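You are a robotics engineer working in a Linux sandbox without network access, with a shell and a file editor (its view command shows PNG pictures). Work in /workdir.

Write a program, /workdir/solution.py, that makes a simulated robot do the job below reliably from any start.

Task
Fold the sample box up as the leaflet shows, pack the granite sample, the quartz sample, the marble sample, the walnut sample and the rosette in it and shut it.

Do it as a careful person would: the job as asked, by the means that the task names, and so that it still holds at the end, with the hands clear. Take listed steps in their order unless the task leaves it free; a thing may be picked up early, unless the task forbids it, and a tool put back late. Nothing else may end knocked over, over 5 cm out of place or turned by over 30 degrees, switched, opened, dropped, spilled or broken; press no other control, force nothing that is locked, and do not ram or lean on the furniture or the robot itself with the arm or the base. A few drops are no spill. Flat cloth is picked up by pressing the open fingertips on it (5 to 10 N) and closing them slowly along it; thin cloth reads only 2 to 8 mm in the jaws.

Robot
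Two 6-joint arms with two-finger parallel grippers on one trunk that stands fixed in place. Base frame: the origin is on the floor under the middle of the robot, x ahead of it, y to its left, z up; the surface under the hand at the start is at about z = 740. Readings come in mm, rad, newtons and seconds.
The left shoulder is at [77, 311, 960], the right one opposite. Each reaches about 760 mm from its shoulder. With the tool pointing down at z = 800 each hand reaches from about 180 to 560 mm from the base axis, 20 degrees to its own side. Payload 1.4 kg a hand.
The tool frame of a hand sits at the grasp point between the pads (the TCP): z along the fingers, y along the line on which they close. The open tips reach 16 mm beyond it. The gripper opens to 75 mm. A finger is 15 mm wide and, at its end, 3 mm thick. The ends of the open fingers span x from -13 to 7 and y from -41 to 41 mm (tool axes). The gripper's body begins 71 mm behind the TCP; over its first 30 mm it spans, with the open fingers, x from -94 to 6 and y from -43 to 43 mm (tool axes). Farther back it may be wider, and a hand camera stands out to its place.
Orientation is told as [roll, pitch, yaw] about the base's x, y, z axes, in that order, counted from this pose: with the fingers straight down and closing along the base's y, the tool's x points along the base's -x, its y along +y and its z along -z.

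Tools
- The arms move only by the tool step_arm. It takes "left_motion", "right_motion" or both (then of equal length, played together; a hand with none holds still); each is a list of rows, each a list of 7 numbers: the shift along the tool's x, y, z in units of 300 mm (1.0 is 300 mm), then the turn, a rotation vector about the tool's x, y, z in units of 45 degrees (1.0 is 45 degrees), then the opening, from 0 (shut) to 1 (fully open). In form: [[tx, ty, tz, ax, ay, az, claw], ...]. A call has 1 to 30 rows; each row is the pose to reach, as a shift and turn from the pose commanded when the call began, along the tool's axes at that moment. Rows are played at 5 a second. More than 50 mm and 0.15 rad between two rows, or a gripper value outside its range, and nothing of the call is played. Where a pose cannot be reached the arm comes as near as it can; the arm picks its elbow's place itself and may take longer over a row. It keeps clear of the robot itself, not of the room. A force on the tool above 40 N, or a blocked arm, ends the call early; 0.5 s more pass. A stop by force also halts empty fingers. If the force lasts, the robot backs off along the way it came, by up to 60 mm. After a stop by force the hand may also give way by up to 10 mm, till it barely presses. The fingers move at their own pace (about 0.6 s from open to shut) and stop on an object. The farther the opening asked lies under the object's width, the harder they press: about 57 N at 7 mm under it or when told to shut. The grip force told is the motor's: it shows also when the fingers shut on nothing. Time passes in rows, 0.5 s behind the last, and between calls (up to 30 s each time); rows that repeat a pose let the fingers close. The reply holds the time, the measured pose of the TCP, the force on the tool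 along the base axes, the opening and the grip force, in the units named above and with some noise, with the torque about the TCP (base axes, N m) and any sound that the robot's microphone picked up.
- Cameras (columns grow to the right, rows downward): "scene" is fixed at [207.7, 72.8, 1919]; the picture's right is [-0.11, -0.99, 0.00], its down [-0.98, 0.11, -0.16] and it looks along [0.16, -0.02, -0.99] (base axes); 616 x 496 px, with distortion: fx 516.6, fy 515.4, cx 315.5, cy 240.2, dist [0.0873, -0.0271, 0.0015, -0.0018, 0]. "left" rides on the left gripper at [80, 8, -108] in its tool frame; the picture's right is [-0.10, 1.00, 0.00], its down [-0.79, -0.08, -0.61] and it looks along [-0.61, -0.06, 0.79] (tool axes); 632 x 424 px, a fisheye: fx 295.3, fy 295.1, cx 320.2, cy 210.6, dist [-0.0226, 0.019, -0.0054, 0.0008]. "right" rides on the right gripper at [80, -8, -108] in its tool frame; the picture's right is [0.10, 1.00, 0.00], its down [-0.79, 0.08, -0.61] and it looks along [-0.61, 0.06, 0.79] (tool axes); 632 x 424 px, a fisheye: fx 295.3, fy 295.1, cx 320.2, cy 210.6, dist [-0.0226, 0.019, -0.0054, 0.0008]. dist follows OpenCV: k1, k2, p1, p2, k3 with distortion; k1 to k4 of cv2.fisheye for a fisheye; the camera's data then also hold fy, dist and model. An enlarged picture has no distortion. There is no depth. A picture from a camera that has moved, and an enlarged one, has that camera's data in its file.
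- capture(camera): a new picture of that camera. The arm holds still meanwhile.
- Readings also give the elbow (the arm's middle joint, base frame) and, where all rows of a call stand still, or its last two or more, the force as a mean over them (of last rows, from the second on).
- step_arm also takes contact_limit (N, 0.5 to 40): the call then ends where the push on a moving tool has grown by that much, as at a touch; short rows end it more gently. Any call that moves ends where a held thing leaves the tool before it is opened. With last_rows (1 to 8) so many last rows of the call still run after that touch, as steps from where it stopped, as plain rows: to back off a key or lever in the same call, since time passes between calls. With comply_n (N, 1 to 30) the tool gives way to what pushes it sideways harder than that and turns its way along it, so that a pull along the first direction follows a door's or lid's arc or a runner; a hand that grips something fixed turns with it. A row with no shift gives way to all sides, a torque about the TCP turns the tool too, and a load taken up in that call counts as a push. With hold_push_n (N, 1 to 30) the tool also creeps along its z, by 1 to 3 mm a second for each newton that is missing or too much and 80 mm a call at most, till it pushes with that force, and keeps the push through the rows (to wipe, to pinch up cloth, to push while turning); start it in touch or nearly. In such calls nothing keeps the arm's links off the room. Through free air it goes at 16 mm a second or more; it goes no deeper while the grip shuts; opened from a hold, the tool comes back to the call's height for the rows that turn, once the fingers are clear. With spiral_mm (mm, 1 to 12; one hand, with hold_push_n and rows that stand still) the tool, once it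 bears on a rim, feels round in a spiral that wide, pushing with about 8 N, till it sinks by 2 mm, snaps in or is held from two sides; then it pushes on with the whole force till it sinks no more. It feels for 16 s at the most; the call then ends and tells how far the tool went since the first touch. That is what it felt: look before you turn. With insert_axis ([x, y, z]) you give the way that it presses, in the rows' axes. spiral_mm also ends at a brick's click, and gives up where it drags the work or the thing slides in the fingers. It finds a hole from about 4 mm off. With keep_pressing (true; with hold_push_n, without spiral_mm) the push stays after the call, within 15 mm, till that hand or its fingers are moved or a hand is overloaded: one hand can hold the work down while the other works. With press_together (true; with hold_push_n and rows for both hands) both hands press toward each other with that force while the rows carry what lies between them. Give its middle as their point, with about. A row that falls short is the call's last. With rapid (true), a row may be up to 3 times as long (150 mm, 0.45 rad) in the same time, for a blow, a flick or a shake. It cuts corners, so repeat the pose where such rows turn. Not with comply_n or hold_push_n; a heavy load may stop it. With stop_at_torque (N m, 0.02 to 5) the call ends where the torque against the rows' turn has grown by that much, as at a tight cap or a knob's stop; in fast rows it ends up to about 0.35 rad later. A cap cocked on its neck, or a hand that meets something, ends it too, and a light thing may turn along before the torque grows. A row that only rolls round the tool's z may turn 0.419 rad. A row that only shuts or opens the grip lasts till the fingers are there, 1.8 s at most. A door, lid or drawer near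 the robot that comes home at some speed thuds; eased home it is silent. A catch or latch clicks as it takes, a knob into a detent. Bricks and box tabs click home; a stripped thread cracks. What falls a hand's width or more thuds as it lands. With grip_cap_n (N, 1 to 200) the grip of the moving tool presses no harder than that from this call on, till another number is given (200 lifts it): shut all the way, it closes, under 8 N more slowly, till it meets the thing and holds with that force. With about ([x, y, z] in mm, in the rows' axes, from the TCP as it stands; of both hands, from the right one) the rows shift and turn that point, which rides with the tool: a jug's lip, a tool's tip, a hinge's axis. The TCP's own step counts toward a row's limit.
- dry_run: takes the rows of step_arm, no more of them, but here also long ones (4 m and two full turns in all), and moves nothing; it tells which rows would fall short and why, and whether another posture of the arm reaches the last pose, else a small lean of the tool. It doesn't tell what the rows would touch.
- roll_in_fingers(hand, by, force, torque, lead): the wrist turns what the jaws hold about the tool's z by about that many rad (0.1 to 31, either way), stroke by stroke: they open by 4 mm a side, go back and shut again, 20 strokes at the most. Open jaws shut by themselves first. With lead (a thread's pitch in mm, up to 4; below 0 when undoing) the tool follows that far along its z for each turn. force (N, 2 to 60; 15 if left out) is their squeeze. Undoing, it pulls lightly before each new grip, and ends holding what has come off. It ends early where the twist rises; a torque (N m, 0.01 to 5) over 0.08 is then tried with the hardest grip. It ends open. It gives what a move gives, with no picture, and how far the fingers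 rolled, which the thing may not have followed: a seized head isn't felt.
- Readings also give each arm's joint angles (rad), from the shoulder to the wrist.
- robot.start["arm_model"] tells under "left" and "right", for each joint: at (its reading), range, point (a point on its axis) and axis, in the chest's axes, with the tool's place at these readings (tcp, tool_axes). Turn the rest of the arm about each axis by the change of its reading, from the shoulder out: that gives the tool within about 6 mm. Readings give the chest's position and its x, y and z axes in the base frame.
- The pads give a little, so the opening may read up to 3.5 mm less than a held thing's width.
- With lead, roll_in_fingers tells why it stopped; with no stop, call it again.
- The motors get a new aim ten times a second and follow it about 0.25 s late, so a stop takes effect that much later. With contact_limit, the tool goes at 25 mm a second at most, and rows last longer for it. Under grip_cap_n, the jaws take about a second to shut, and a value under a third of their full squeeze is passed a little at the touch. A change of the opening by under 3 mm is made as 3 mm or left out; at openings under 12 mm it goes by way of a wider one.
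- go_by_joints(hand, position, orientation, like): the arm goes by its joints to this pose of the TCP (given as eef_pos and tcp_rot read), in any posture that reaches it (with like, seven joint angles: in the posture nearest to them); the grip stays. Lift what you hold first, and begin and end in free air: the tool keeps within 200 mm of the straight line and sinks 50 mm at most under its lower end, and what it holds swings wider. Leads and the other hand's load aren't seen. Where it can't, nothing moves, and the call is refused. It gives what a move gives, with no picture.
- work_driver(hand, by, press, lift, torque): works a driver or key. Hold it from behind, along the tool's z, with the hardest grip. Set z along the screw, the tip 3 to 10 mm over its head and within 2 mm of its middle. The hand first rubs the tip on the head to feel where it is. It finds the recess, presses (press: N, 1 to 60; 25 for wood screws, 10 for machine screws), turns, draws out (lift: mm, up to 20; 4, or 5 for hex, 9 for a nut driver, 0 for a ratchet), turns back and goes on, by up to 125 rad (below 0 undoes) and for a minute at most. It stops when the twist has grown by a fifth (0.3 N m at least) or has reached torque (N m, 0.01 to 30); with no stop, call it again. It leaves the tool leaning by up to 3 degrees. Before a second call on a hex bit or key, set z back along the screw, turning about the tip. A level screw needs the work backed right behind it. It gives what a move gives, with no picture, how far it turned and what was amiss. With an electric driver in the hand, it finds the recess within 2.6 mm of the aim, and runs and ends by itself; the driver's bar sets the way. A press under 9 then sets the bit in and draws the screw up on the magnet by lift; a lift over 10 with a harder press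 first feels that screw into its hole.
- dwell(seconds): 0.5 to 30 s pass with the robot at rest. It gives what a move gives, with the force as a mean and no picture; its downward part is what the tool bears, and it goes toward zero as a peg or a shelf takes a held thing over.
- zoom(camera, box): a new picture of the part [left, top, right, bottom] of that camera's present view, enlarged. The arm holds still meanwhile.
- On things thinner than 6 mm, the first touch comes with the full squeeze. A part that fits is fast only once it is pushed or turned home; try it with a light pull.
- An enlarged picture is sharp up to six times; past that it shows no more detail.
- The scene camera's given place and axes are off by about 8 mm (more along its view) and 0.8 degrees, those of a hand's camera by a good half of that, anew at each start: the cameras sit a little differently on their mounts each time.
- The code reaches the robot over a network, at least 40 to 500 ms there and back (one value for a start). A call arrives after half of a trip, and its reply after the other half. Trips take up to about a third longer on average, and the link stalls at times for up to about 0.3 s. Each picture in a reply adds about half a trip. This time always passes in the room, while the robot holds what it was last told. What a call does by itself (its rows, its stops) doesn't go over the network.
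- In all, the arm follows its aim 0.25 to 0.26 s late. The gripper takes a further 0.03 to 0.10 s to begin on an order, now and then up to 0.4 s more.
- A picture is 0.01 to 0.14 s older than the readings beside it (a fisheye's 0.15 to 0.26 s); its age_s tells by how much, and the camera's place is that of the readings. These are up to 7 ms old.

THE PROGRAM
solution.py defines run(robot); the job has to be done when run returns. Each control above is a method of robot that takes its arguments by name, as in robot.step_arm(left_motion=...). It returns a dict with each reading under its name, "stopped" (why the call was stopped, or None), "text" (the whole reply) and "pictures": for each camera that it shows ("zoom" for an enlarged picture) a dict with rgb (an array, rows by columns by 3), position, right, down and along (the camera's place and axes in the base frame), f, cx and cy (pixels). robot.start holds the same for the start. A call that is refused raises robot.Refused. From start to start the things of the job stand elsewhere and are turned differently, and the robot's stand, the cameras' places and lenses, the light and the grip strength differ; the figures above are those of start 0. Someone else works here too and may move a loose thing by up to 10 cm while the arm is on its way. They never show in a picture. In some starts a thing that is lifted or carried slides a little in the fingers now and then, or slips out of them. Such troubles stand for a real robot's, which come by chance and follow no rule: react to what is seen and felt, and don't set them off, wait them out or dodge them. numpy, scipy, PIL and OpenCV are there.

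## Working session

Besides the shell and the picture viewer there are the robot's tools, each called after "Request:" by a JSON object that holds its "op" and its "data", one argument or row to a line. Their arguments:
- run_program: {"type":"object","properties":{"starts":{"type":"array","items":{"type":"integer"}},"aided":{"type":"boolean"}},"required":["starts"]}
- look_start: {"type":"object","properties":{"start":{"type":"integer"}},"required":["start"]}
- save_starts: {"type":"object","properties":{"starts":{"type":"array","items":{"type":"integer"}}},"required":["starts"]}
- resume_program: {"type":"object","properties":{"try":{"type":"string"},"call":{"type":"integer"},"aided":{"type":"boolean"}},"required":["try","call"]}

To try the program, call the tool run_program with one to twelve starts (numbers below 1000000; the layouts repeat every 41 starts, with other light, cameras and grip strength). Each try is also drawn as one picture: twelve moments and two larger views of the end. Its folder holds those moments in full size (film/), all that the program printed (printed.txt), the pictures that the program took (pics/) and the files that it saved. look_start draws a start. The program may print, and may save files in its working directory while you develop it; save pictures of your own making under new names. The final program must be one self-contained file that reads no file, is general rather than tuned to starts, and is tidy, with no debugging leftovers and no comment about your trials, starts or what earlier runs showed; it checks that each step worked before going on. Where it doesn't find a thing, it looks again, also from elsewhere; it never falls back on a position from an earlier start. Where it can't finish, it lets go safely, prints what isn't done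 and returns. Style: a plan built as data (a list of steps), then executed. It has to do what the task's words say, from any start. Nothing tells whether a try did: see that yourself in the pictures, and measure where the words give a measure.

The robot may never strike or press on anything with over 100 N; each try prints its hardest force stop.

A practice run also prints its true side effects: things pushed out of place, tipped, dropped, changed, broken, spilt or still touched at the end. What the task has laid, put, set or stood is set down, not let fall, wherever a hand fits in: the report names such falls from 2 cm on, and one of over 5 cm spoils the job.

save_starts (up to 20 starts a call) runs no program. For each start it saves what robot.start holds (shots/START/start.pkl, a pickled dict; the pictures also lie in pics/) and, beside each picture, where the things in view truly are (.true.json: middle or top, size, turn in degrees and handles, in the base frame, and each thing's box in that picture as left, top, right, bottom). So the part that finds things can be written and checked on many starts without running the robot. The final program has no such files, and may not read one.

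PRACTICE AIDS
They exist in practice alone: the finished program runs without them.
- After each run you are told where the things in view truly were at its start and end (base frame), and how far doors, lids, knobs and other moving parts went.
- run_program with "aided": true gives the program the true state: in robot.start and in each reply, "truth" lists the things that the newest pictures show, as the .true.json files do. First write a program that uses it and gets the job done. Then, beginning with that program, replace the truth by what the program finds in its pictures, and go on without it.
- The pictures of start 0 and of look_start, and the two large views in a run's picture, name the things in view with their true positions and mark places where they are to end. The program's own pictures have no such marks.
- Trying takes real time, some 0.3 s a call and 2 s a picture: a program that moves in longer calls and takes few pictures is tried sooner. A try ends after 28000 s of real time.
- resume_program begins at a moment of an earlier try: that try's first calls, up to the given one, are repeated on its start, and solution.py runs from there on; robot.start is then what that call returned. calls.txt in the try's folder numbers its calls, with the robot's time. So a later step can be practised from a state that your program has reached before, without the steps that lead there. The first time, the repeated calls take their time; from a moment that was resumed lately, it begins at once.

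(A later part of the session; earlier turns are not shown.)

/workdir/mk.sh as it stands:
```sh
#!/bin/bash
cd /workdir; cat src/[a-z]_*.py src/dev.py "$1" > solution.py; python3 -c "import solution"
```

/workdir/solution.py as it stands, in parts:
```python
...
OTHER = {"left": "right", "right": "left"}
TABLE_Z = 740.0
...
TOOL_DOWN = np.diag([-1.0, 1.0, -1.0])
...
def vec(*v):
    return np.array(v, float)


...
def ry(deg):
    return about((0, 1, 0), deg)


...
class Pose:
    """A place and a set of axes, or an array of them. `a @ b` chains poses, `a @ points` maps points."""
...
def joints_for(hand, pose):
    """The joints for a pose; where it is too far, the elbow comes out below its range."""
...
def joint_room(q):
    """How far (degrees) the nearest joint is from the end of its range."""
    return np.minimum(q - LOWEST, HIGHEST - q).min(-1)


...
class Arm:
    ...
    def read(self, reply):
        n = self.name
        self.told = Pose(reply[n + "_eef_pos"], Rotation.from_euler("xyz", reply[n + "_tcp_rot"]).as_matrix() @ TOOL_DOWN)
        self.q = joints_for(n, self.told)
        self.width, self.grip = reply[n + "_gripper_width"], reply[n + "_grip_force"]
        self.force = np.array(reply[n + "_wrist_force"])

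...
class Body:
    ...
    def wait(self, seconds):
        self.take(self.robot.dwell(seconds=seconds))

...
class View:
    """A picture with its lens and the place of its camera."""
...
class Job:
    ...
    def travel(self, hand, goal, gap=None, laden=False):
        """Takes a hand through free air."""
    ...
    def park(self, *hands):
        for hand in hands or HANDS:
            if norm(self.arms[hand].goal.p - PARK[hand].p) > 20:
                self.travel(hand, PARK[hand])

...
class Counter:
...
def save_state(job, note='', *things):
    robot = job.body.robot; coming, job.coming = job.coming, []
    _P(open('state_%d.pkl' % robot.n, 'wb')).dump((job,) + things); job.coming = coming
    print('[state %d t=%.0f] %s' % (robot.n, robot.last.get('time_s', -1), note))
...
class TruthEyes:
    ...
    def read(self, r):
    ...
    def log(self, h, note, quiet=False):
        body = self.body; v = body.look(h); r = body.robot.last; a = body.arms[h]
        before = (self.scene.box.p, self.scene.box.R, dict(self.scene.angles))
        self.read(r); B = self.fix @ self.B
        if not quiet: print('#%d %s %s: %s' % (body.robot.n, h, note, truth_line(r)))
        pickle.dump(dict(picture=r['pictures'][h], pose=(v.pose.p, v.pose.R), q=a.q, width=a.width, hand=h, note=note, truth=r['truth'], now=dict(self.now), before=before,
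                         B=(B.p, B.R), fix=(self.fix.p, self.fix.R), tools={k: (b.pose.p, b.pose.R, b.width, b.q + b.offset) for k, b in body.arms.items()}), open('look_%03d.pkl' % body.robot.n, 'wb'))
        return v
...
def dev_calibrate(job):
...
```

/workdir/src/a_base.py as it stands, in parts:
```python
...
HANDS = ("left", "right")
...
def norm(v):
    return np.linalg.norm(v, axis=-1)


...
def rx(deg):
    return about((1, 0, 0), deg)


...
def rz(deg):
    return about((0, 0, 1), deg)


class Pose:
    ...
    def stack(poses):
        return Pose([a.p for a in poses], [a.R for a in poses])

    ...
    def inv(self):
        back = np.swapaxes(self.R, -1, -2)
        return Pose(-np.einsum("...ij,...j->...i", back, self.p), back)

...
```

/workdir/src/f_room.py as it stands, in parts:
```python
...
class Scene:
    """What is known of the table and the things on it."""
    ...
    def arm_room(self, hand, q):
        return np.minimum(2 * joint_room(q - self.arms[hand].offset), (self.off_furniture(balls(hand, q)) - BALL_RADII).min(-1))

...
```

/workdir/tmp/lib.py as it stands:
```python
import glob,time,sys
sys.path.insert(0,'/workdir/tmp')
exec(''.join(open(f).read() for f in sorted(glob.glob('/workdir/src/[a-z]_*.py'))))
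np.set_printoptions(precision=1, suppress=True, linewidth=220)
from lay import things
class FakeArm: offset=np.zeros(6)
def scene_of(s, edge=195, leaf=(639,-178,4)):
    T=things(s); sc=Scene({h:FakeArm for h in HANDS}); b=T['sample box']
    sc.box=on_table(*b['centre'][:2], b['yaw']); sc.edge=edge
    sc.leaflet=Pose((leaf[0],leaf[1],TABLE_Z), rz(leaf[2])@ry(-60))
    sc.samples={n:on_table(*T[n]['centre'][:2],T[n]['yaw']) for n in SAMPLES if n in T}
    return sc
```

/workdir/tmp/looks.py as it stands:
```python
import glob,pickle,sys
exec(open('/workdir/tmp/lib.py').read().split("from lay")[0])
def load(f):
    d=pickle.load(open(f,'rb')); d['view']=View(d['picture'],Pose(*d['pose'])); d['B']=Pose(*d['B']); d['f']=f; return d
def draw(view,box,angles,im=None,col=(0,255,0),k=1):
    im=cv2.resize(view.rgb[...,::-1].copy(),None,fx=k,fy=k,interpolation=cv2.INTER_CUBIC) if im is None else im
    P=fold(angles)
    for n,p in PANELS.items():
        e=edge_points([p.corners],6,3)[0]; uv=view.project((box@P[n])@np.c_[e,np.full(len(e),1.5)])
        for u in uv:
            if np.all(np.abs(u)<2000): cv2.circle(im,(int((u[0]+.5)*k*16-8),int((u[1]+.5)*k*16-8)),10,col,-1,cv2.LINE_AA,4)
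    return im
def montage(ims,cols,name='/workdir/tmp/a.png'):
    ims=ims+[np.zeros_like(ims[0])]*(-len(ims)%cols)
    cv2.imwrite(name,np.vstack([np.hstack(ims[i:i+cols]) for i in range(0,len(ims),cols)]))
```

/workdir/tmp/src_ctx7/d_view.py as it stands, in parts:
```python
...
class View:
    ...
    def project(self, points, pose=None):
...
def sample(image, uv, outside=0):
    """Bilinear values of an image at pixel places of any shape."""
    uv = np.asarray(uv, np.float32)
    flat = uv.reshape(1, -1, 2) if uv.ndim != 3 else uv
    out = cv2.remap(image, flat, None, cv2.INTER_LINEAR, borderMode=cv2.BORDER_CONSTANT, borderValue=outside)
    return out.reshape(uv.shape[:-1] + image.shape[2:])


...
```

View /workdir/tmp/a.png

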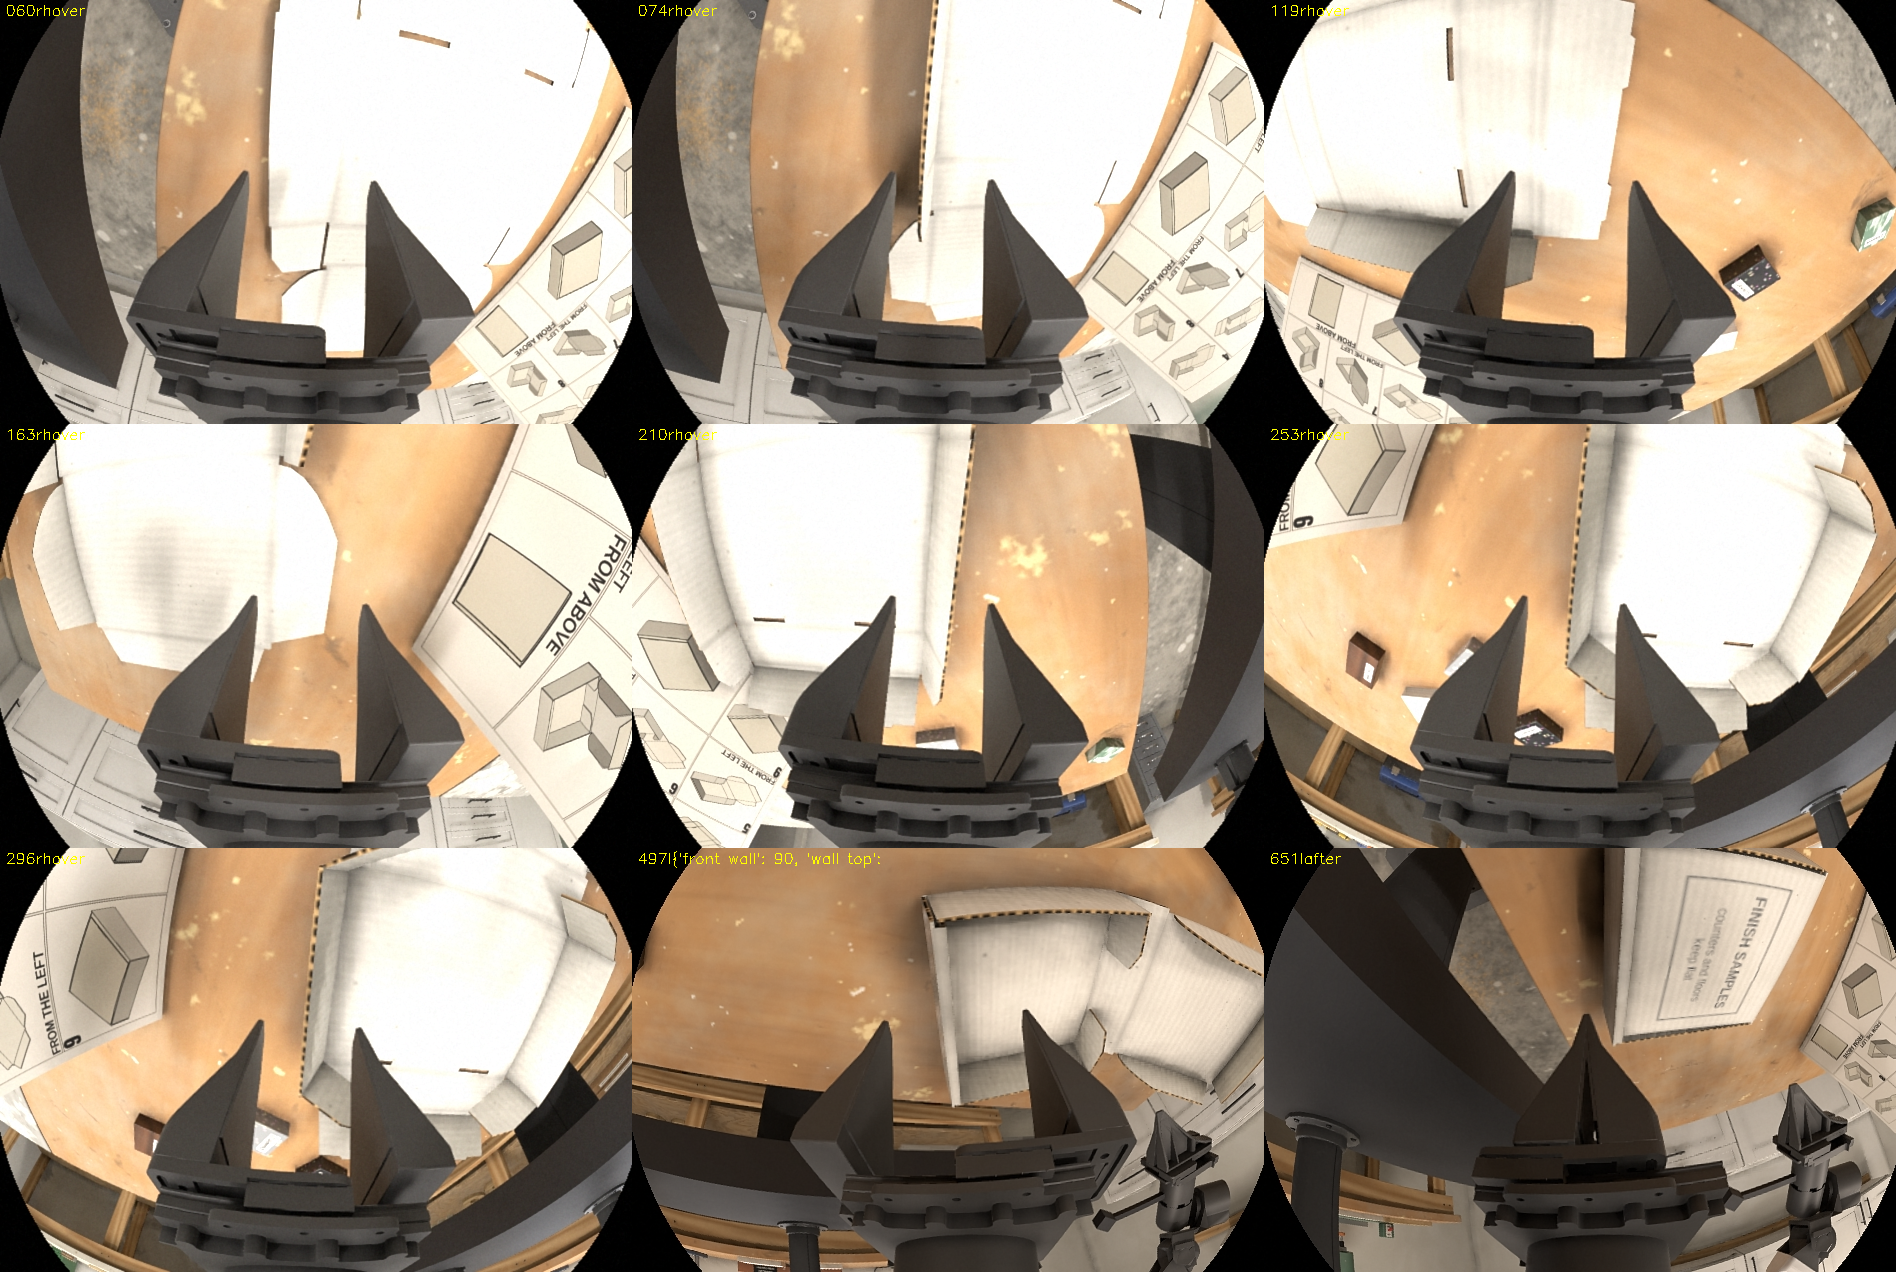

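```bash
cd /workdir && cat > exp/e55.py <<'E'
def overlook(hand, x, y, z, pitch):
    R = ry(-pitch) @ TOOL_DOWN
    return Pose(vec(x, y, z) - R @ vec(80, 0, -108), R)
SURVEY = [(h, overlook(h, x, y, z, p)) for h, y in (('right', -150), ('left', 190)) for x, z, p in ((310, 1160, -12), (370, 1170, 16))]
def run(robot):
    job = Job(Counter(robot)); job.eyes = TruthEyes(job.body, job.scene); job.eyes.view = View(robot.start['pictures']['scene'])
    job.scene.edge, job.scene.leaflet = 150, Pose((545, -110, TABLE_Z), ry(-60))
    for h, P in SURVEY:
        job.park(OTHER[h]); job.travel(h, P); job.body.wait(0.5); job.eyes.log(h, 'survey', True)
    dev_calibrate(job)
    save_state(job, 'calibrated')
E
./mk.sh exp/e55.py; python3 - <<'E'
exec(open('/workdir/solution.py').read())
for h,P in SURVEY: q=joints_for(h,P); print(h,P.p,q,joint_room(q))
E
```

```text
right [ 365.8 -150.  1037.7] [ 21.4  42.7  35.3 113.2  -4.3  20.9] -25.230652811975034
right [ 476.7 -150.  1088.2] [ 20.   47.1  -0.6 104.    5.4  19.2] -38.344880947561805
left [ 365.8  190.  1037.7] [-16.   37.1  44.9 109.5   3.3 -15.7] -21.480086037891937
left [ 476.7  190.  1088.2] [-14.9  46.2   3.9 104.5  -4.1 -14.4] -33.86230988890797
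```

```bash
cd /workdir && cat > tmp/m3.py <<'E'
exec(open('/workdir/tmp/looks.py').read())
# median picture darkness for the gripper at full opening and shut, both hands
import collections
acc=collections.defaultdict(list)
for f in sorted(glob.glob('/workdir/runs/0[5-9]*_start39/look_*.pkl')):
    d=pickle.load(open(f,'rb')); w=d['width']
    k=(d['hand'],'open' if w>73 else 'shut' if w<3 else None)
    if k[1] and len(acc[k])<40: acc[k].append(np.array(d['picture']['rgb']).max(2)); last=d; acc[k,'d']=d
def hand_shapes(gap):
    finger=[(6,0,16),(-6,0,16),(6,3,16),(-6,3,16),(6,8,-12),(-34,8,-12),(-57,0,-35),(6,0,-35)]
    root=[(6,0,-12),(6,8,-12),(-34,8,-12),(-57,0,-35),(-98,0,-52),(-98,25,-55),(6,25,-55),(6,0,-71),(6,25,-71),(-98,25,-71)]
    shapes=[(np.array(p)+(0,gap/2,0))*(1,s,1) for p in (finger,root) for s in (1,-1)]
    return shapes+[np.array(list(product((-94,8),(-52,52),(-71,-105))),float)]
ims=[]
for k in [(h,o) for h in HANDS for o in ('open','shut')]:
    im=cv2.cvtColor(np.percentile(acc[k],85,axis=0).astype(np.uint8),cv2.COLOR_GRAY2BGR); d=acc[k,'d']; v=View(d['picture'],Pose(*d['pose']))
    T=Pose(*d['tools'][k[0]][:2])
    for sh in hand_shapes(d['width']):
        pts=np.concatenate([np.linspace(a,b,6) for a in sh for b in sh]); uv=v.project(T@pts); uv=uv[uv[:,0]>-500]
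        cv2.polylines(im,[cv2.convexHull(np.int32(uv))],True,(0,255,0),1)
    ims.append(im); print(k,len(acc[k]),(T.inv()@v.pose).p)
montage(ims,2)
E
python3 tmp/m3.py
```

```text
('left', 'open') 34 [  81.3    6.6 -116.2]
('left', 'shut') 40 [  81.3    6.6 -116.2]
('right', 'open') 28 [  77.6   -3.7 -106.9]
('right', 'shut') 40 [  77.6   -3.7 -106.9]
```

View /workdir/tmp/a.png

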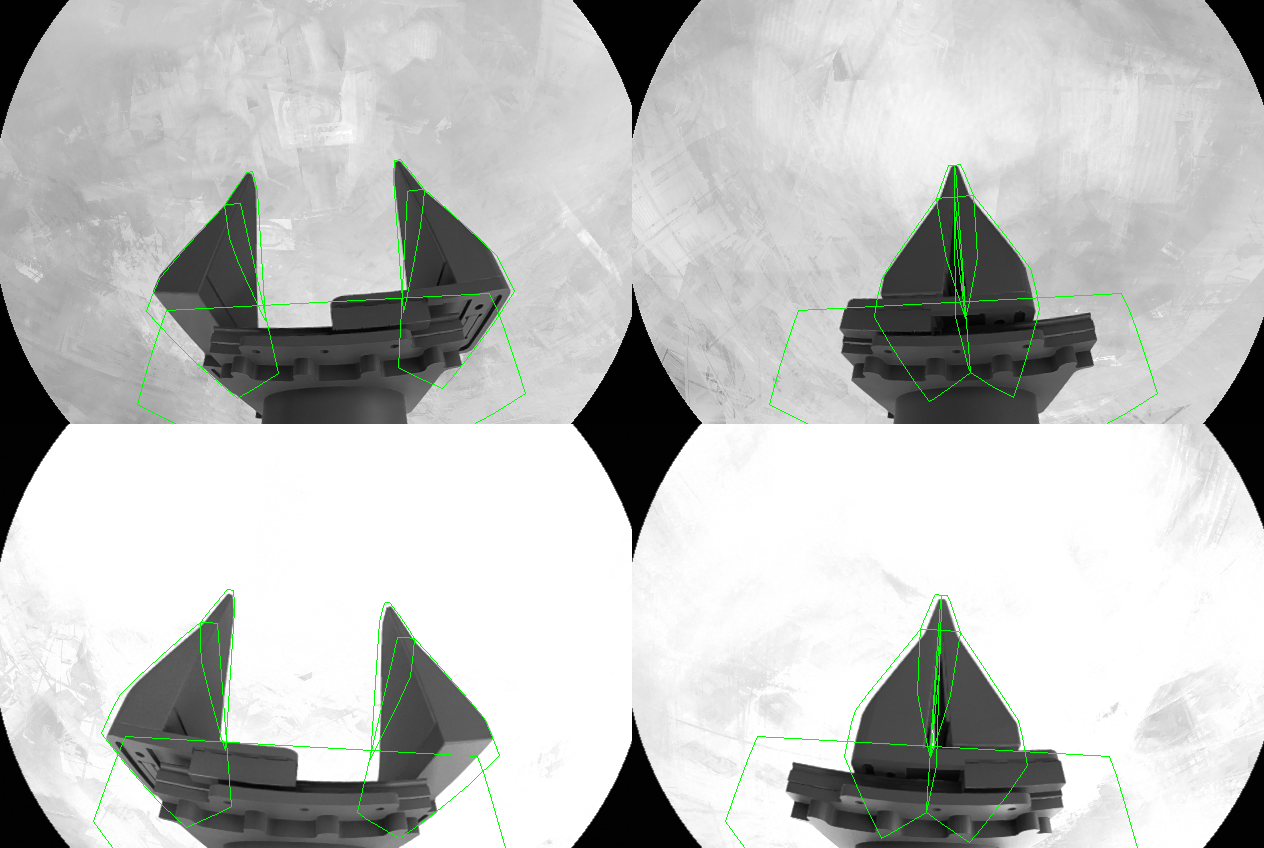

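```bash
cd /workdir && cat > tmp/m4.py <<'E'
exec(open('/workdir/tmp/looks.py').read())
d=load('/workdir/runs/054_start39/look_060.pkl'); v=d['view']; mount=Pose(*d['tools']['right'][:2]).inv()@v.pose
mask=np.zeros((424,632),np.uint8); cv2.circle(mask,(320,210),305,1,-1)
cv2.fillPoly(mask,[np.array([(245,165),(255,320),(385,320),(385,165),(510,290),(520,424),(110,424),(100,290)])],0)
G=np.stack(np.meshgrid(np.arange(150,800,15.),np.arange(-620,420,15.),[740.],indexing='ij'),-1).reshape(-1,3)
zones={'blank':(G[:,0]<680)&(G[:,1]<230)&(G[:,1]>-560),'samples':(G[:,1]>-100)&(G[:,0]<760)}
sc=Scene({h:FakeArm for h in HANDS}); sc.leaflet=Pose((545,-110,740),ry(-60))
res=[]
for h,s in (('right',-1),('left',1)):
  for x,y,z,p,r,spin in product((250,300,350,400),(0,80,160,240),(960,1000,1040,1080),(-10,0,10,20,30),(-15,0,15),(-90,-45,0,45,90)):
    P=Pose((x,s*y,z),rx(r)@ry(-p)@rz(spin)@TOOL_DOWN); q=joints_for(h,P)
    if joint_room(q)<4 or sc.arm_room(h,q)<8: continue
    C=P@mount; uv=v.project(G,C); ok=sample(mask.astype(np.float32),uv)>0.5
    dd=G-C.p; ok&=(-dd[:,2]/norm(dd))>0.5
    res.append((h,(x,s*y,z,p,r,spin),ok))
print(len(res))
for h in HANDS:
  R=[r for r in res if r[0]==h]
  for zn,Z in zones.items():
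    a=max(R,key=lambda r:r[2][Z].mean()); b=max(R,key=lambda r:(r[2]|a[2])[Z].mean())
    for k in range(3):
        a=max(R,key=lambda r:(r[2]|b[2])[Z].mean()+0.3*r[2][Z].mean()); b=max(R,key=lambda r:(r[2]|a[2])[Z].mean()+0.3*r[2][Z].mean())
    print(h,zn,a[1],'%.2f'%a[2][Z].mean(),b[1],'%.2f'%b[2][Z].mean(),'%.2f'%(a[2]|b[2])[Z].mean())
E
python3 tmp/m4.py
```

```text
Traceback (most recent call last):
  File "/workdir/tmp/m4.py", line 7, in <module>
    sc=Scene({h:FakeArm for h in HANDS}); sc.leaflet=Pose((545,-110,740),ry(-60))
                ^^^^^^^
NameError: name 'FakeArm' is not defined
```

```bash
cd /workdir && ls && wc -l src/*.py && cat tmp/m4.py && cat exp/e55.py && cat tmp/looks.py
```

```text
blank.py
cal.py
exp
fit.py
kin.py
mk.sh
montage.py
old
pics
pr.sh
runs
shots
show.py
solution.py
src
start0
state
tmp
vis.py
  198 src/a_base.py
  173 src/b_arm.py
  103 src/c_box.py
  119 src/d_view.py
  149 src/dev.py
  588 src/e_strokes.py
  252 src/f_room.py
    5 src/g_eyes.py
  361 src/h_job.py
 1948 total
exec(open('/workdir/tmp/looks.py').read())
d=load('/workdir/runs/054_start39/look_060.pkl'); v=d['view']; mount=Pose(*d['tools']['right'][:2]).inv()@v.pose
mask=np.zeros((424,632),np.uint8); cv2.circle(mask,(320,210),305,1,-1)
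cv2.fillPoly(mask,[np.array([(245,165),(255,320),(385,320),(385,165),(510,290),(520,424),(110,424),(100,290)])],0)
G=np.stack(np.meshgrid(np.arange(150,800,15.),np.arange(-620,420,15.),[740.],indexing='ij'),-1).reshape(-1,3)
zones={'blank':(G[:,0]<680)&(G[:,1]<230)&(G[:,1]>-560),'samples':(G[:,1]>-100)&(G[:,0]<760)}
sc=Scene({h:FakeArm for h in HANDS}); sc.leaflet=Pose((545,-110,740),ry(-60))
res=[]
for h,s in (('right',-1),('left',1)):
  for x,y,z,p,r,spin in product((250,300,350,400),(0,80,160,240),(960,1000,1040,1080),(-10,0,10,20,30),(-15,0,15),(-90,-45,0,45,90)):
    P=Pose((x,s*y,z),rx(r)@ry(-p)@rz(spin)@TOOL_DOWN); q=joints_for(h,P)
    if joint_room(q)<4 or sc.arm_room(h,q)<8: continue
    C=P@mount; uv=v.project(G,C); ok=sample(mask.astype(np.float32),uv)>0.5
    dd=G-C.p; ok&=(-dd[:,2]/norm(dd))>0.5
    res.append((h,(x,s*y,z,p,r,spin),ok))
print(len(res))
for h in HANDS:
  R=[r for r in res if r[0]==h]
  for zn,Z in zones.items():
    a=max(R,key=lambda r:r[2][Z].mean()); b=max(R,key=lambda r:(r[2]|a[2])[Z].mean())
    for k in range(3):
        a=max(R,key=lambda r:(r[2]|b[2])[Z].mean()+0.3*r[2][Z].mean()); b=max(R,key=lambda r:(r[2]|a[2])[Z].mean()+0.3*r[2][Z].mean())
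    print(h,zn,a[1],'%.2f'%a[2][Z].mean(),b[1],'%.2f'%b[2][Z].mean(),'%.2f'%(a[2]|b[2])[Z].mean())
def overlook(hand, x, y, z, pitch):
    R = ry(-pitch) @ TOOL_DOWN
    return Pose(vec(x, y, z) - R @ vec(80, 0, -108), R)
SURVEY = [(h, overlook(h, x, y, z, p)) for h, y in (('right', -150), ('left', 190)) for x, z, p in ((310, 1160, -12), (370, 1170, 16))]
def run(robot):
    job = Job(Counter(robot)); job.eyes = TruthEyes(job.body, job.scene); job.eyes.view = View(robot.start['pictures']['scene'])
    job.scene.edge, job.scene.leaflet = 150, Pose((545, -110, TABLE_Z), ry(-60))
    for h, P in SURVEY:
        job.park(OTHER[h]); job.travel(h, P); job.body.wait(0.5); job.eyes.log(h, 'survey', True)
    dev_calibrate(job)
    save_state(job, 'calibrated')
import glob,pickle,sys
exec(open('/workdir/tmp/lib.py').read().split("from lay")[0])
def load(f):
    d=pickle.load(open(f,'rb')); d['view']=View(d['picture'],Pose(*d['pose'])); d['B']=Pose(*d['B']); d['f']=f; return d
def draw(view,box,angles,im=None,col=(0,255,0),k=1):
    im=cv2.resize(view.rgb[...,::-1].copy(),None,fx=k,fy=k,interpolation=cv2.INTER_CUBIC) if im is None else im
    P=fold(angles)
    for n,p in PANELS.items():
        e=edge_points([p.corners],6,3)[0]; uv=view.project((box@P[n])@np.c_[e,np.full(len(e),1.5)])
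        for u in uv:
            if np.all(np.abs(u)<2000): cv2.circle(im,(int((u[0]+.5)*k*16-8),int((u[1]+.5)*k*16-8)),10,col,-1,cv2.LINE_AA,4)
    return im
def montage(ims,cols,name='/workdir/tmp/a.png'):
    ims=ims+[np.zeros_like(ims[0])]*(-len(ims)%cols)
    cv2.imwrite(name,np.vstack([np.hstack(ims[i:i+cols]) for i in range(0,len(ims),cols)]))
```

```bash
cd /workdir && cat src/a_base.py && cat src/dev.py 2>/dev/null || cat dev.py
```

```text
from itertools import groupby, product

import numpy as np
import cv2
from scipy import ndimage
from scipy.optimize import least_squares
from scipy.sparse import csgraph, csr_matrix
from scipy.spatial.transform import Rotation

HANDS = ("left", "right")
OTHER = {"left": "right", "right": "left"}
TABLE_Z = 740.0
UP = np.array([0.0, 0.0, 1.0])
TOOL_DOWN = np.diag([-1.0, 1.0, -1.0])


class Trouble(Exception):
    """A step did not work."""


# ---------------------------------------------------------------- geometry

def vec(*v):
    return np.array(v, float)


def unit(v):
    v = np.asarray(v, float)
    return v / np.linalg.norm(v, axis=-1, keepdims=True)


def norm(v):
    return np.linalg.norm(v, axis=-1)


def sin(deg):
    return np.sin(np.radians(deg))


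def cos(deg):
    return np.cos(np.radians(deg))


def wrap(deg, period=360.0):
    return (deg + period / 2) % period - period / 2


def rot(v):
    """Rotation matrix of a rotation vector."""
    return cv2.Rodrigues(np.asarray(v, float))[0]


def log_rot(R):
    return Rotation.from_matrix(R).as_rotvec()


def about(axis, deg):
    """Rotation matrices about a unit axis, for one angle or an array of them."""
    K = np.cross(np.eye(3), axis)
    deg = np.asarray(deg, float)[..., None, None]
    return np.eye(3) + sin(deg) * K + (1 - cos(deg)) * (K @ K)


def rx(deg):
    return about((1, 0, 0), deg)


def ry(deg):
    return about((0, 1, 0), deg)


def rz(deg):
    return about((0, 0, 1), deg)


class Pose:
    """A place and a set of axes, or an array of them. `a @ b` chains poses, `a @ points` maps points."""

    def __init__(self, p=(0, 0, 0), R=None):
        self.p = np.array(p, float)
        self.R = np.eye(3) if R is None else np.array(R, float)

    @staticmethod
    def stack(poses):
        return Pose([a.p for a in poses], [a.R for a in poses])

    def __getitem__(self, index):
        return Pose(self.p[index], self.R[index])

    def __matmul__(self, other):
        if isinstance(other, Pose):
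            return Pose(self @ other.p, self.R @ other.R)
        if self.R.ndim == 2:
            return np.asarray(other, float) @ self.R.T + self.p
        return np.einsum("...ij,...j->...i", self.R, np.asarray(other, float)) + self.p

    def spread(self, points):
        """All points mapped by each pose."""
        return points @ np.swapaxes(self.R, -1, -2) + self.p[..., None, :]

    def inv(self):
        back = np.swapaxes(self.R, -1, -2)
        return Pose(-np.einsum("...ij,...j->...i", back, self.p), back)

    def shifted(self, d):
        return Pose(self.p + d, self.R)

    def towards(self, other, t):
        return Pose(self.p + t * (other.p - self.p), rot(t * log_rot(other.R @ self.R.T)) @ self.R)

    def yaw(self):
        return np.degrees(np.arctan2(self.R[..., 1, 0], self.R[..., 0, 0]))


def turn_about(point, R):
    point = np.asarray(point, float)
    return Pose(point - R @ point, R)


def on_table(x, y, yaw):
    return Pose(np.stack([x, y, np.full_like(x, TABLE_Z, float)], -1), rz(yaw))


def nudge(pose, x):
    return pose @ Pose(x[:3], rot(x[3:6]))


# -------------------------------------------------------------- kinematics
# Joints, in degrees and alike for both arms: azimuth, shoulder, elbow, wrist pitch, wrist swing, roll.

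SHOULDER = {"left": vec(60, 300, 960), "right": vec(60, -300, 960)}
SHOULDER_OUT, UPPER_ARM, FOREARM, WRIST_LINK = 20.0, 264.0, np.hypot(245, 60), 74.0
FOREARM_KINK = np.degrees(np.arctan2(60, 245))
WRIST_TO_TCP = vec(44, 0, 166.3)
LOWEST = vec(-145, -88, FOREARM_KINK + 24, -88, -88, -118)
HIGHEST = vec(145, 118, 175, 88, 88, 118)
LINK_MASS = vec(1.47, 0.98, 0.47, 0.40, 0.70)


def arm_points(hand, q):
    """The shoulder, the elbow and the two joints of the wrist."""
    pitch = np.cumsum(q[..., 1:4], -1) - (0, FOREARM_KINK, 0)
    links = vec(UPPER_ARM, FOREARM, WRIST_LINK)
    start = np.zeros_like(q[..., :1])
    out = SHOULDER_OUT + np.concatenate([start, np.cumsum(links * sin(pitch), -1)], -1)
    high = np.concatenate([start, np.cumsum(links * cos(pitch), -1)], -1)
    return SHOULDER[hand] + np.stack([out * cos(q[..., :1]), out * sin(q[..., :1]), high], -1)


def tool_at(hand, q):
    R = rz(q[..., 0]) @ ry(q[..., 1:4].sum(-1)) @ rx(q[..., 4]) @ rz(q[..., 5])
    return Pose(arm_points(hand, q)[..., 3, :] + R @ WRIST_TO_TCP, R)


def joints_for(hand, pose):
    """The joints for a pose; where it is too far, the elbow comes out below its range."""
    w = pose.p - pose.R @ WRIST_TO_TCP - SHOULDER[hand]
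    azimuth = np.degrees(np.arctan2(w[..., 1], w[..., 0]))
    R = rz(-azimuth) @ pose.R
    swing = -np.degrees(np.arcsin(np.clip(R[..., 1, 2], -1, 1)))
    pitch = np.degrees(np.arctan2(R[..., 0, 2], R[..., 2, 2])) % 360
    across = R[..., 0, :] * cos(pitch)[..., None] - R[..., 2, :] * sin(pitch)[..., None]
    roll = np.degrees(np.arctan2(-across[..., 1], across[..., 0]))
    out = norm(w[..., :2]) - SHOULDER_OUT - WRIST_LINK * sin(pitch)
    high = w[..., 2] - WRIST_LINK * cos(pitch)
    c = (out ** 2 + high ** 2 - UPPER_ARM ** 2 - FOREARM ** 2) / (2 * UPPER_ARM * FOREARM)
    bend = np.degrees(np.arccos(np.clip(c, -1, 1)))
    shoulder = np.degrees(np.arctan2(out, high) - np.arctan2(FOREARM * sin(bend), UPPER_ARM + FOREARM * cos(bend)))
    elbow = bend + FOREARM_KINK
    return np.stack([azimuth, shoulder, elbow - 60 * np.maximum(c - 1, 0), pitch - shoulder - elbow, swing, roll], -1)


def joint_room(q):
    """How far (degrees) the nearest joint is from the end of its range."""
    return np.minimum(q - LOWEST, HIGHEST - q).min(-1)


def joint_axes(hand, q):
    """A point on each joint's axis, and the axis."""
    points, R = arm_points(hand, q), rz(q[..., 0]) @ ry(q[..., 1:4].sum(-1))
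    points = points[..., [0, 0, 1, 2, 3, 3], :]
    points[..., 0, :] = SHOULDER[hand]
    level = R[..., 1]
    return points, np.stack([UP + 0 * level, level, level, level, R[..., 0], (R @ rx(q[..., 4]))[..., 2]], -2)


def joint_torques(hand, q, wrench):
    """What the joints bear (N m) of a force (N) and torque (N mm) at the TCP."""
    points, axes = joint_axes(hand, q)
    lever = tool_at(hand, q).p[..., None, :] - points
    return (axes * (np.cross(lever, wrench[..., None, :3]) + wrench[..., None, 3:])).sum(-1) / 1000


def weight_torques(hand, q):
    points, axes = joint_axes(hand, q)
    middles = np.r_[(points[1:5] + points[2:6]) / 2, [tool_at(hand, q) @ (-40, 0, -90)]]
    pull = np.outer(LINK_MASS, -9.81e-3 * UP)
    return np.array([0.0] + [axes[i] @ np.cross(middles[i - 1:] - points[i], pull[i - 1:]).sum(0) for i in range(1, 6)])


# ---- development helpers
import pickle, os, time
np.set_printoptions(precision=1, suppress=True, linewidth=200)
SHORT = {'right side': 'RS', 'left side': 'LS', 'right front ear': 'RFE', 'left front ear': 'LFE', 'right back ear': 'RBE', 'left back ear': 'LBE',
         'front wall': 'FW', 'wall top': 'WT', 'inner wall': 'IW', 'back wall': 'BW', 'lid': 'LID', 'lid flap': 'FLAP', 'right lid wing': 'RW', 'left lid wing': 'LW'}
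def truth_line(reply):
    o = []
    for t in reply.get('truth', []):
        n = t['name'][11:]
        if t['name'] == 'sample box': o.insert(0, 'box %s y%d t%s' % ([int(c) for c in t['centre']], t['yaw'] % 360, t['tilt']))
        elif n in SHORT and abs(t['now']) > 1.5: o.append('%s=%.0f' % (SHORT[n], t['now']))
    return ' '.join(o)
class Counter:
    def __init__(self, robot, n=0):
        self._r, self.n, self.start, self.Refused = robot, n, robot.start, robot.Refused
    def __getattr__(self, name):
        def call(**kw):
            try:
                r = getattr(self._r, name)(**kw)
            finally:
                self.n += 1
            self.last = r
            if self.n in VERBOSE and name == 'step_arm': print(self.n, np.array(kw.get('left_motion') or kw.get('right_motion')).round(2).tolist()[-1], len(kw.get('left_motion') or kw.get('right_motion')), r['text'][:900].replace('\n', ' | '))
            if name in ('zoom', 'capture') and 'heard' in r['text']: print('  <%d %s heard %s>' % (self.n, name, r.get('heard')))
            odd = [l for l in r["text"].split("\n") if not l.startswith("stopped") and name in ('step_arm', 'go_by_joints', 'dwell') and not l.startswith(('time_s', 'left_', 'right_', 'chest ')) and 'joints allow a turn' not in l and 'stops so far' not in l]
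            if odd or r['stopped']: print('  <%d %s of %d rows: %s | %s>' % (self.n, name, len(kw.get('left_motion') or kw.get('right_motion') or ()), str(r["stopped"])[:75], " / ".join(odd)[:90]))
            return r
        return call
class _P(pickle.Pickler):
    def persistent_id(self, o):
        if isinstance(o, Counter): return 'robot'
        if (isinstance(o, type) or callable(o)) and globals().get(getattr(o, '__name__', '')) is o and getattr(o, '__module__', '') == __name__: return o.__name__
def save_state(job, note='', *things):
    robot = job.body.robot; coming, job.coming = job.coming, []
    _P(open('state_%d.pkl' % robot.n, 'wb')).dump((job,) + things); job.coming = coming
    print('[state %d t=%.0f] %s' % (robot.n, robot.last.get('time_s', -1), note))
def load_state(robot, run, call):
    robot = Counter(robot, call); robot.last = robot.start
    class U(pickle.Unpickler):
        def persistent_load(self, i): return robot if i == 'robot' else globals()[i]
    out = U(open('/workdir/runs/%s/state_%d.pkl' % (run, call), 'rb')).load()
    return out if len(out) > 1 else out[0]
def tip(job, h, point=(0, 0, 16)):
    a, F = job.arms[h], job.scene.box
    d = a.told.inv() @ a.aim
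    return '%s tip %s goal %s F %s w %.1f g %.0f off %.0f/%.2f' % (h[0], F.inv() @ (a.pose @ point), F.inv() @ (a.goal @ point), F.R.T @ a.force, a.width, a.grip, norm(d.p), norm(log_rot(d.R)))
class TruthEyes:
    def __init__(self, body, scene):
        self.body, self.scene, self.fix, self.now, self.B = body, scene, Pose(), {}, None
        self.read(body.robot.start); self.use()
    def read(self, r):
        T = {t['name']: t for t in r['truth']}
        self.now.update({n[11:]: t['now'] for n, t in T.items() if 'now' in t})
        self.things = {n: T[n] for n in SAMPLES if n in T}
        self.T = T
        if 'sample box' not in T: return
        a, b = [(0, 0)], [T['sample box']['centre'][:2]]
        for n in ('right side', 'left side', 'front wall', 'back wall'):
            if 'sample box ' + n in T: a.append(PANELS[n].crease[:2]); b.append(T['sample box ' + n]['pivot'][:2])
        a, b = np.array(a, float), np.array(b, float)
        yaw = T['sample box']['yaw']
        if len(a) >= 4:
            za, zb = (a - a.mean(0)) @ (1, 1j), (b - b.mean(0)) @ (1, 1j)
            yaw = yaw + 0.7 * wrap(np.degrees(np.angle((zb * za.conj()).sum())) - yaw)
        p = b.mean(0) - rz(yaw)[:2, :2] @ a.mean(0)
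        self.B = on_table(p[0], p[1], yaw)
        self.T = T
    def infer(self):
        T = self.T
        if 'sample box back wall' not in T and 'sample box lid' in T:
            y, z = (self.B.inv() @ T['sample box lid']['pivot'])[1:] - (81.6, 1.5)
            self.now['back wall'] = float(np.degrees(np.arctan2(z, y)))
    def use(self):
        self.infer()
        self.scene.box = self.fix @ self.B; self.scene.angles.update(self.now)
        for n, t in self.things.items():
            P = self.fix @ on_table(*t['centre'][:2], t['yaw']); inb = self.scene.box.inv() @ P
            if not hasattr(self.scene, 'packed'): self.scene.packed = {}
            if abs(inb.p[0]) < 96 and abs(inb.p[1]) < 80 and t['centre'][2] < 775:
                self.scene.packed[n] = inb; self.scene.samples.pop(n, None)
            elif t['centre'][2] < 751.5: self.scene.samples[n] = P
    def log(self, h, note, quiet=False):
        body = self.body; v = body.look(h); r = body.robot.last; a = body.arms[h]
        before = (self.scene.box.p, self.scene.box.R, dict(self.scene.angles))
        self.read(r); B = self.fix @ self.B
        if not quiet: print('#%d %s %s: %s' % (body.robot.n, h, note, truth_line(r)))
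        pickle.dump(dict(picture=r['pictures'][h], pose=(v.pose.p, v.pose.R), q=a.q, width=a.width, hand=h, note=note, truth=r['truth'], now=dict(self.now), before=before,
                         B=(B.p, B.R), fix=(self.fix.p, self.fix.R), tools={k: (b.pose.p, b.pose.R, b.width, b.q + b.offset) for k, b in body.arms.items()}), open('look_%03d.pkl' % body.robot.n, 'wb'))
        return v
    def check_box(self, h, expected=None):
        self.now.update(expected or {}); self.log(h, str(expected or 'hover'), not expected); self.use()
    def check_sample(self, h, name):
        self.log(h, name, True); self.use()
        if name in self.scene.packed: print('packed', name, self.scene.packed[name].p, '%.0f' % self.scene.packed[name].yaw(), self.things.get(name, {}).get('centre'))
    def note(self, h, text, w=230):
        if not NOTES: return
        r = self.body.robot.zoom(camera=h, box=[320 - w, 424 - w * 1.34, 320 + w, 424]); self.read(r)
        print('#%d %s %s: %s' % (self.body.robot.n, h, text, truth_line(r)))
    def snap(self, note='', size=450, at=(0, 0, 20)):
        v, B = self.view, self.B
        u = v.project(B @ vec(*at)); w = size * v.focal[0] / np.linalg.norm(B.p - v.pose.p) / 2
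        r = self.body.robot.zoom(camera='scene', box=[float(np.clip(c, 0, m)) for c, m in zip((u[0] - w, u[1] - w * .8, u[0] + w, u[1] + w * .8), (616, 496, 616, 496))])
        print('#%d %s: %s' % (self.body.robot.n, note, truth_line(r))); self.read(r)
NOTES = True
VERBOSE = ()
def dev_calibrate(job):
    body, blank, shots = job.body, job.scene.box, []
    job.park()
    for h in HANDS:
        arm = body.arms[h]
        c = blank.p
        az = np.degrees(np.arctan2(c[1] - SHOULDER[h][1], c[0] - 60))
        for roll, pitch, spin, dist in ((0, -5, 0, 300), (-25, -10, 30, 230), (25, -20, 80, 260), (-20, 10, 95, 300), (0, -30, 0, 280), (25, -10, -30, 230), (20, 10, -95, 300), (-25, -20, -80, 260)):
            R = rz(az) @ rx(roll) @ ry(pitch) @ rz(spin) @ TOOL_DOWN
            best = None
            for k in range(8):
                d = R @ unit([-0.45, 0, 0.89])
                cam = c - d * dist - rz(az) @ vec(20 * k, 0, 0)
                P = Pose(cam - R @ vec(80, 0, -108), R)
                P.p[2] = max(P.p[2], 830)
                if job.scene.arm_room(h, arm.solve(P)) > 6: best = P; break
            if best is None: continue
            job.travel(h, best); body.wait(0.5)
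            seen, H, n = fit_blank(job.eyes.log(h, 'cal', True), blank)
            if n > 60: shots.append((h, arm.q.copy(), seen, H))
        job.park(h)
    place, miss = calibrate(body.arms, shots, blank)
    print('cal', len(shots), miss, place.p, place.yaw(), [a.offset for a in body.arms.values()])
    job.eyes.fix = place @ blank.inv(); job.eyes.use()
def dev_job(robot, edge, leaf):
    job = Job(Counter(robot)); job.eyes = TruthEyes(job.body, job.scene); job.eyes.view = View(robot.start['pictures']['scene'])
    job.scene.edge, job.scene.leaflet = edge, Pose((leaf[0], leaf[1], TABLE_Z), rz(leaf[2]) @ ry(-60))
    dev_calibrate(job)
    sc = job.scene
    job.sides = sorted(SIDES, key=lambda d: -sc.cast(Act(sc.angles, Flip.kinds(d + ' side', sc.angles)), sc.box).score)
    return job
def dev_run(job, first=0, last=None):
    plan = make_plan(job.sides)
    for i, step in list(enumerate(plan))[first:last]:
        job.coming = plan[i + 1:]
        save_state(job, 'before step %d %s' % (i, step.title))
        for _ in range(step.tries):
            if step.done(job.scene): break
            step.do(job, step)
        if not step.done(job.scene):
            print('FAILED', step.title); break
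    save_state(job, 'end')
```

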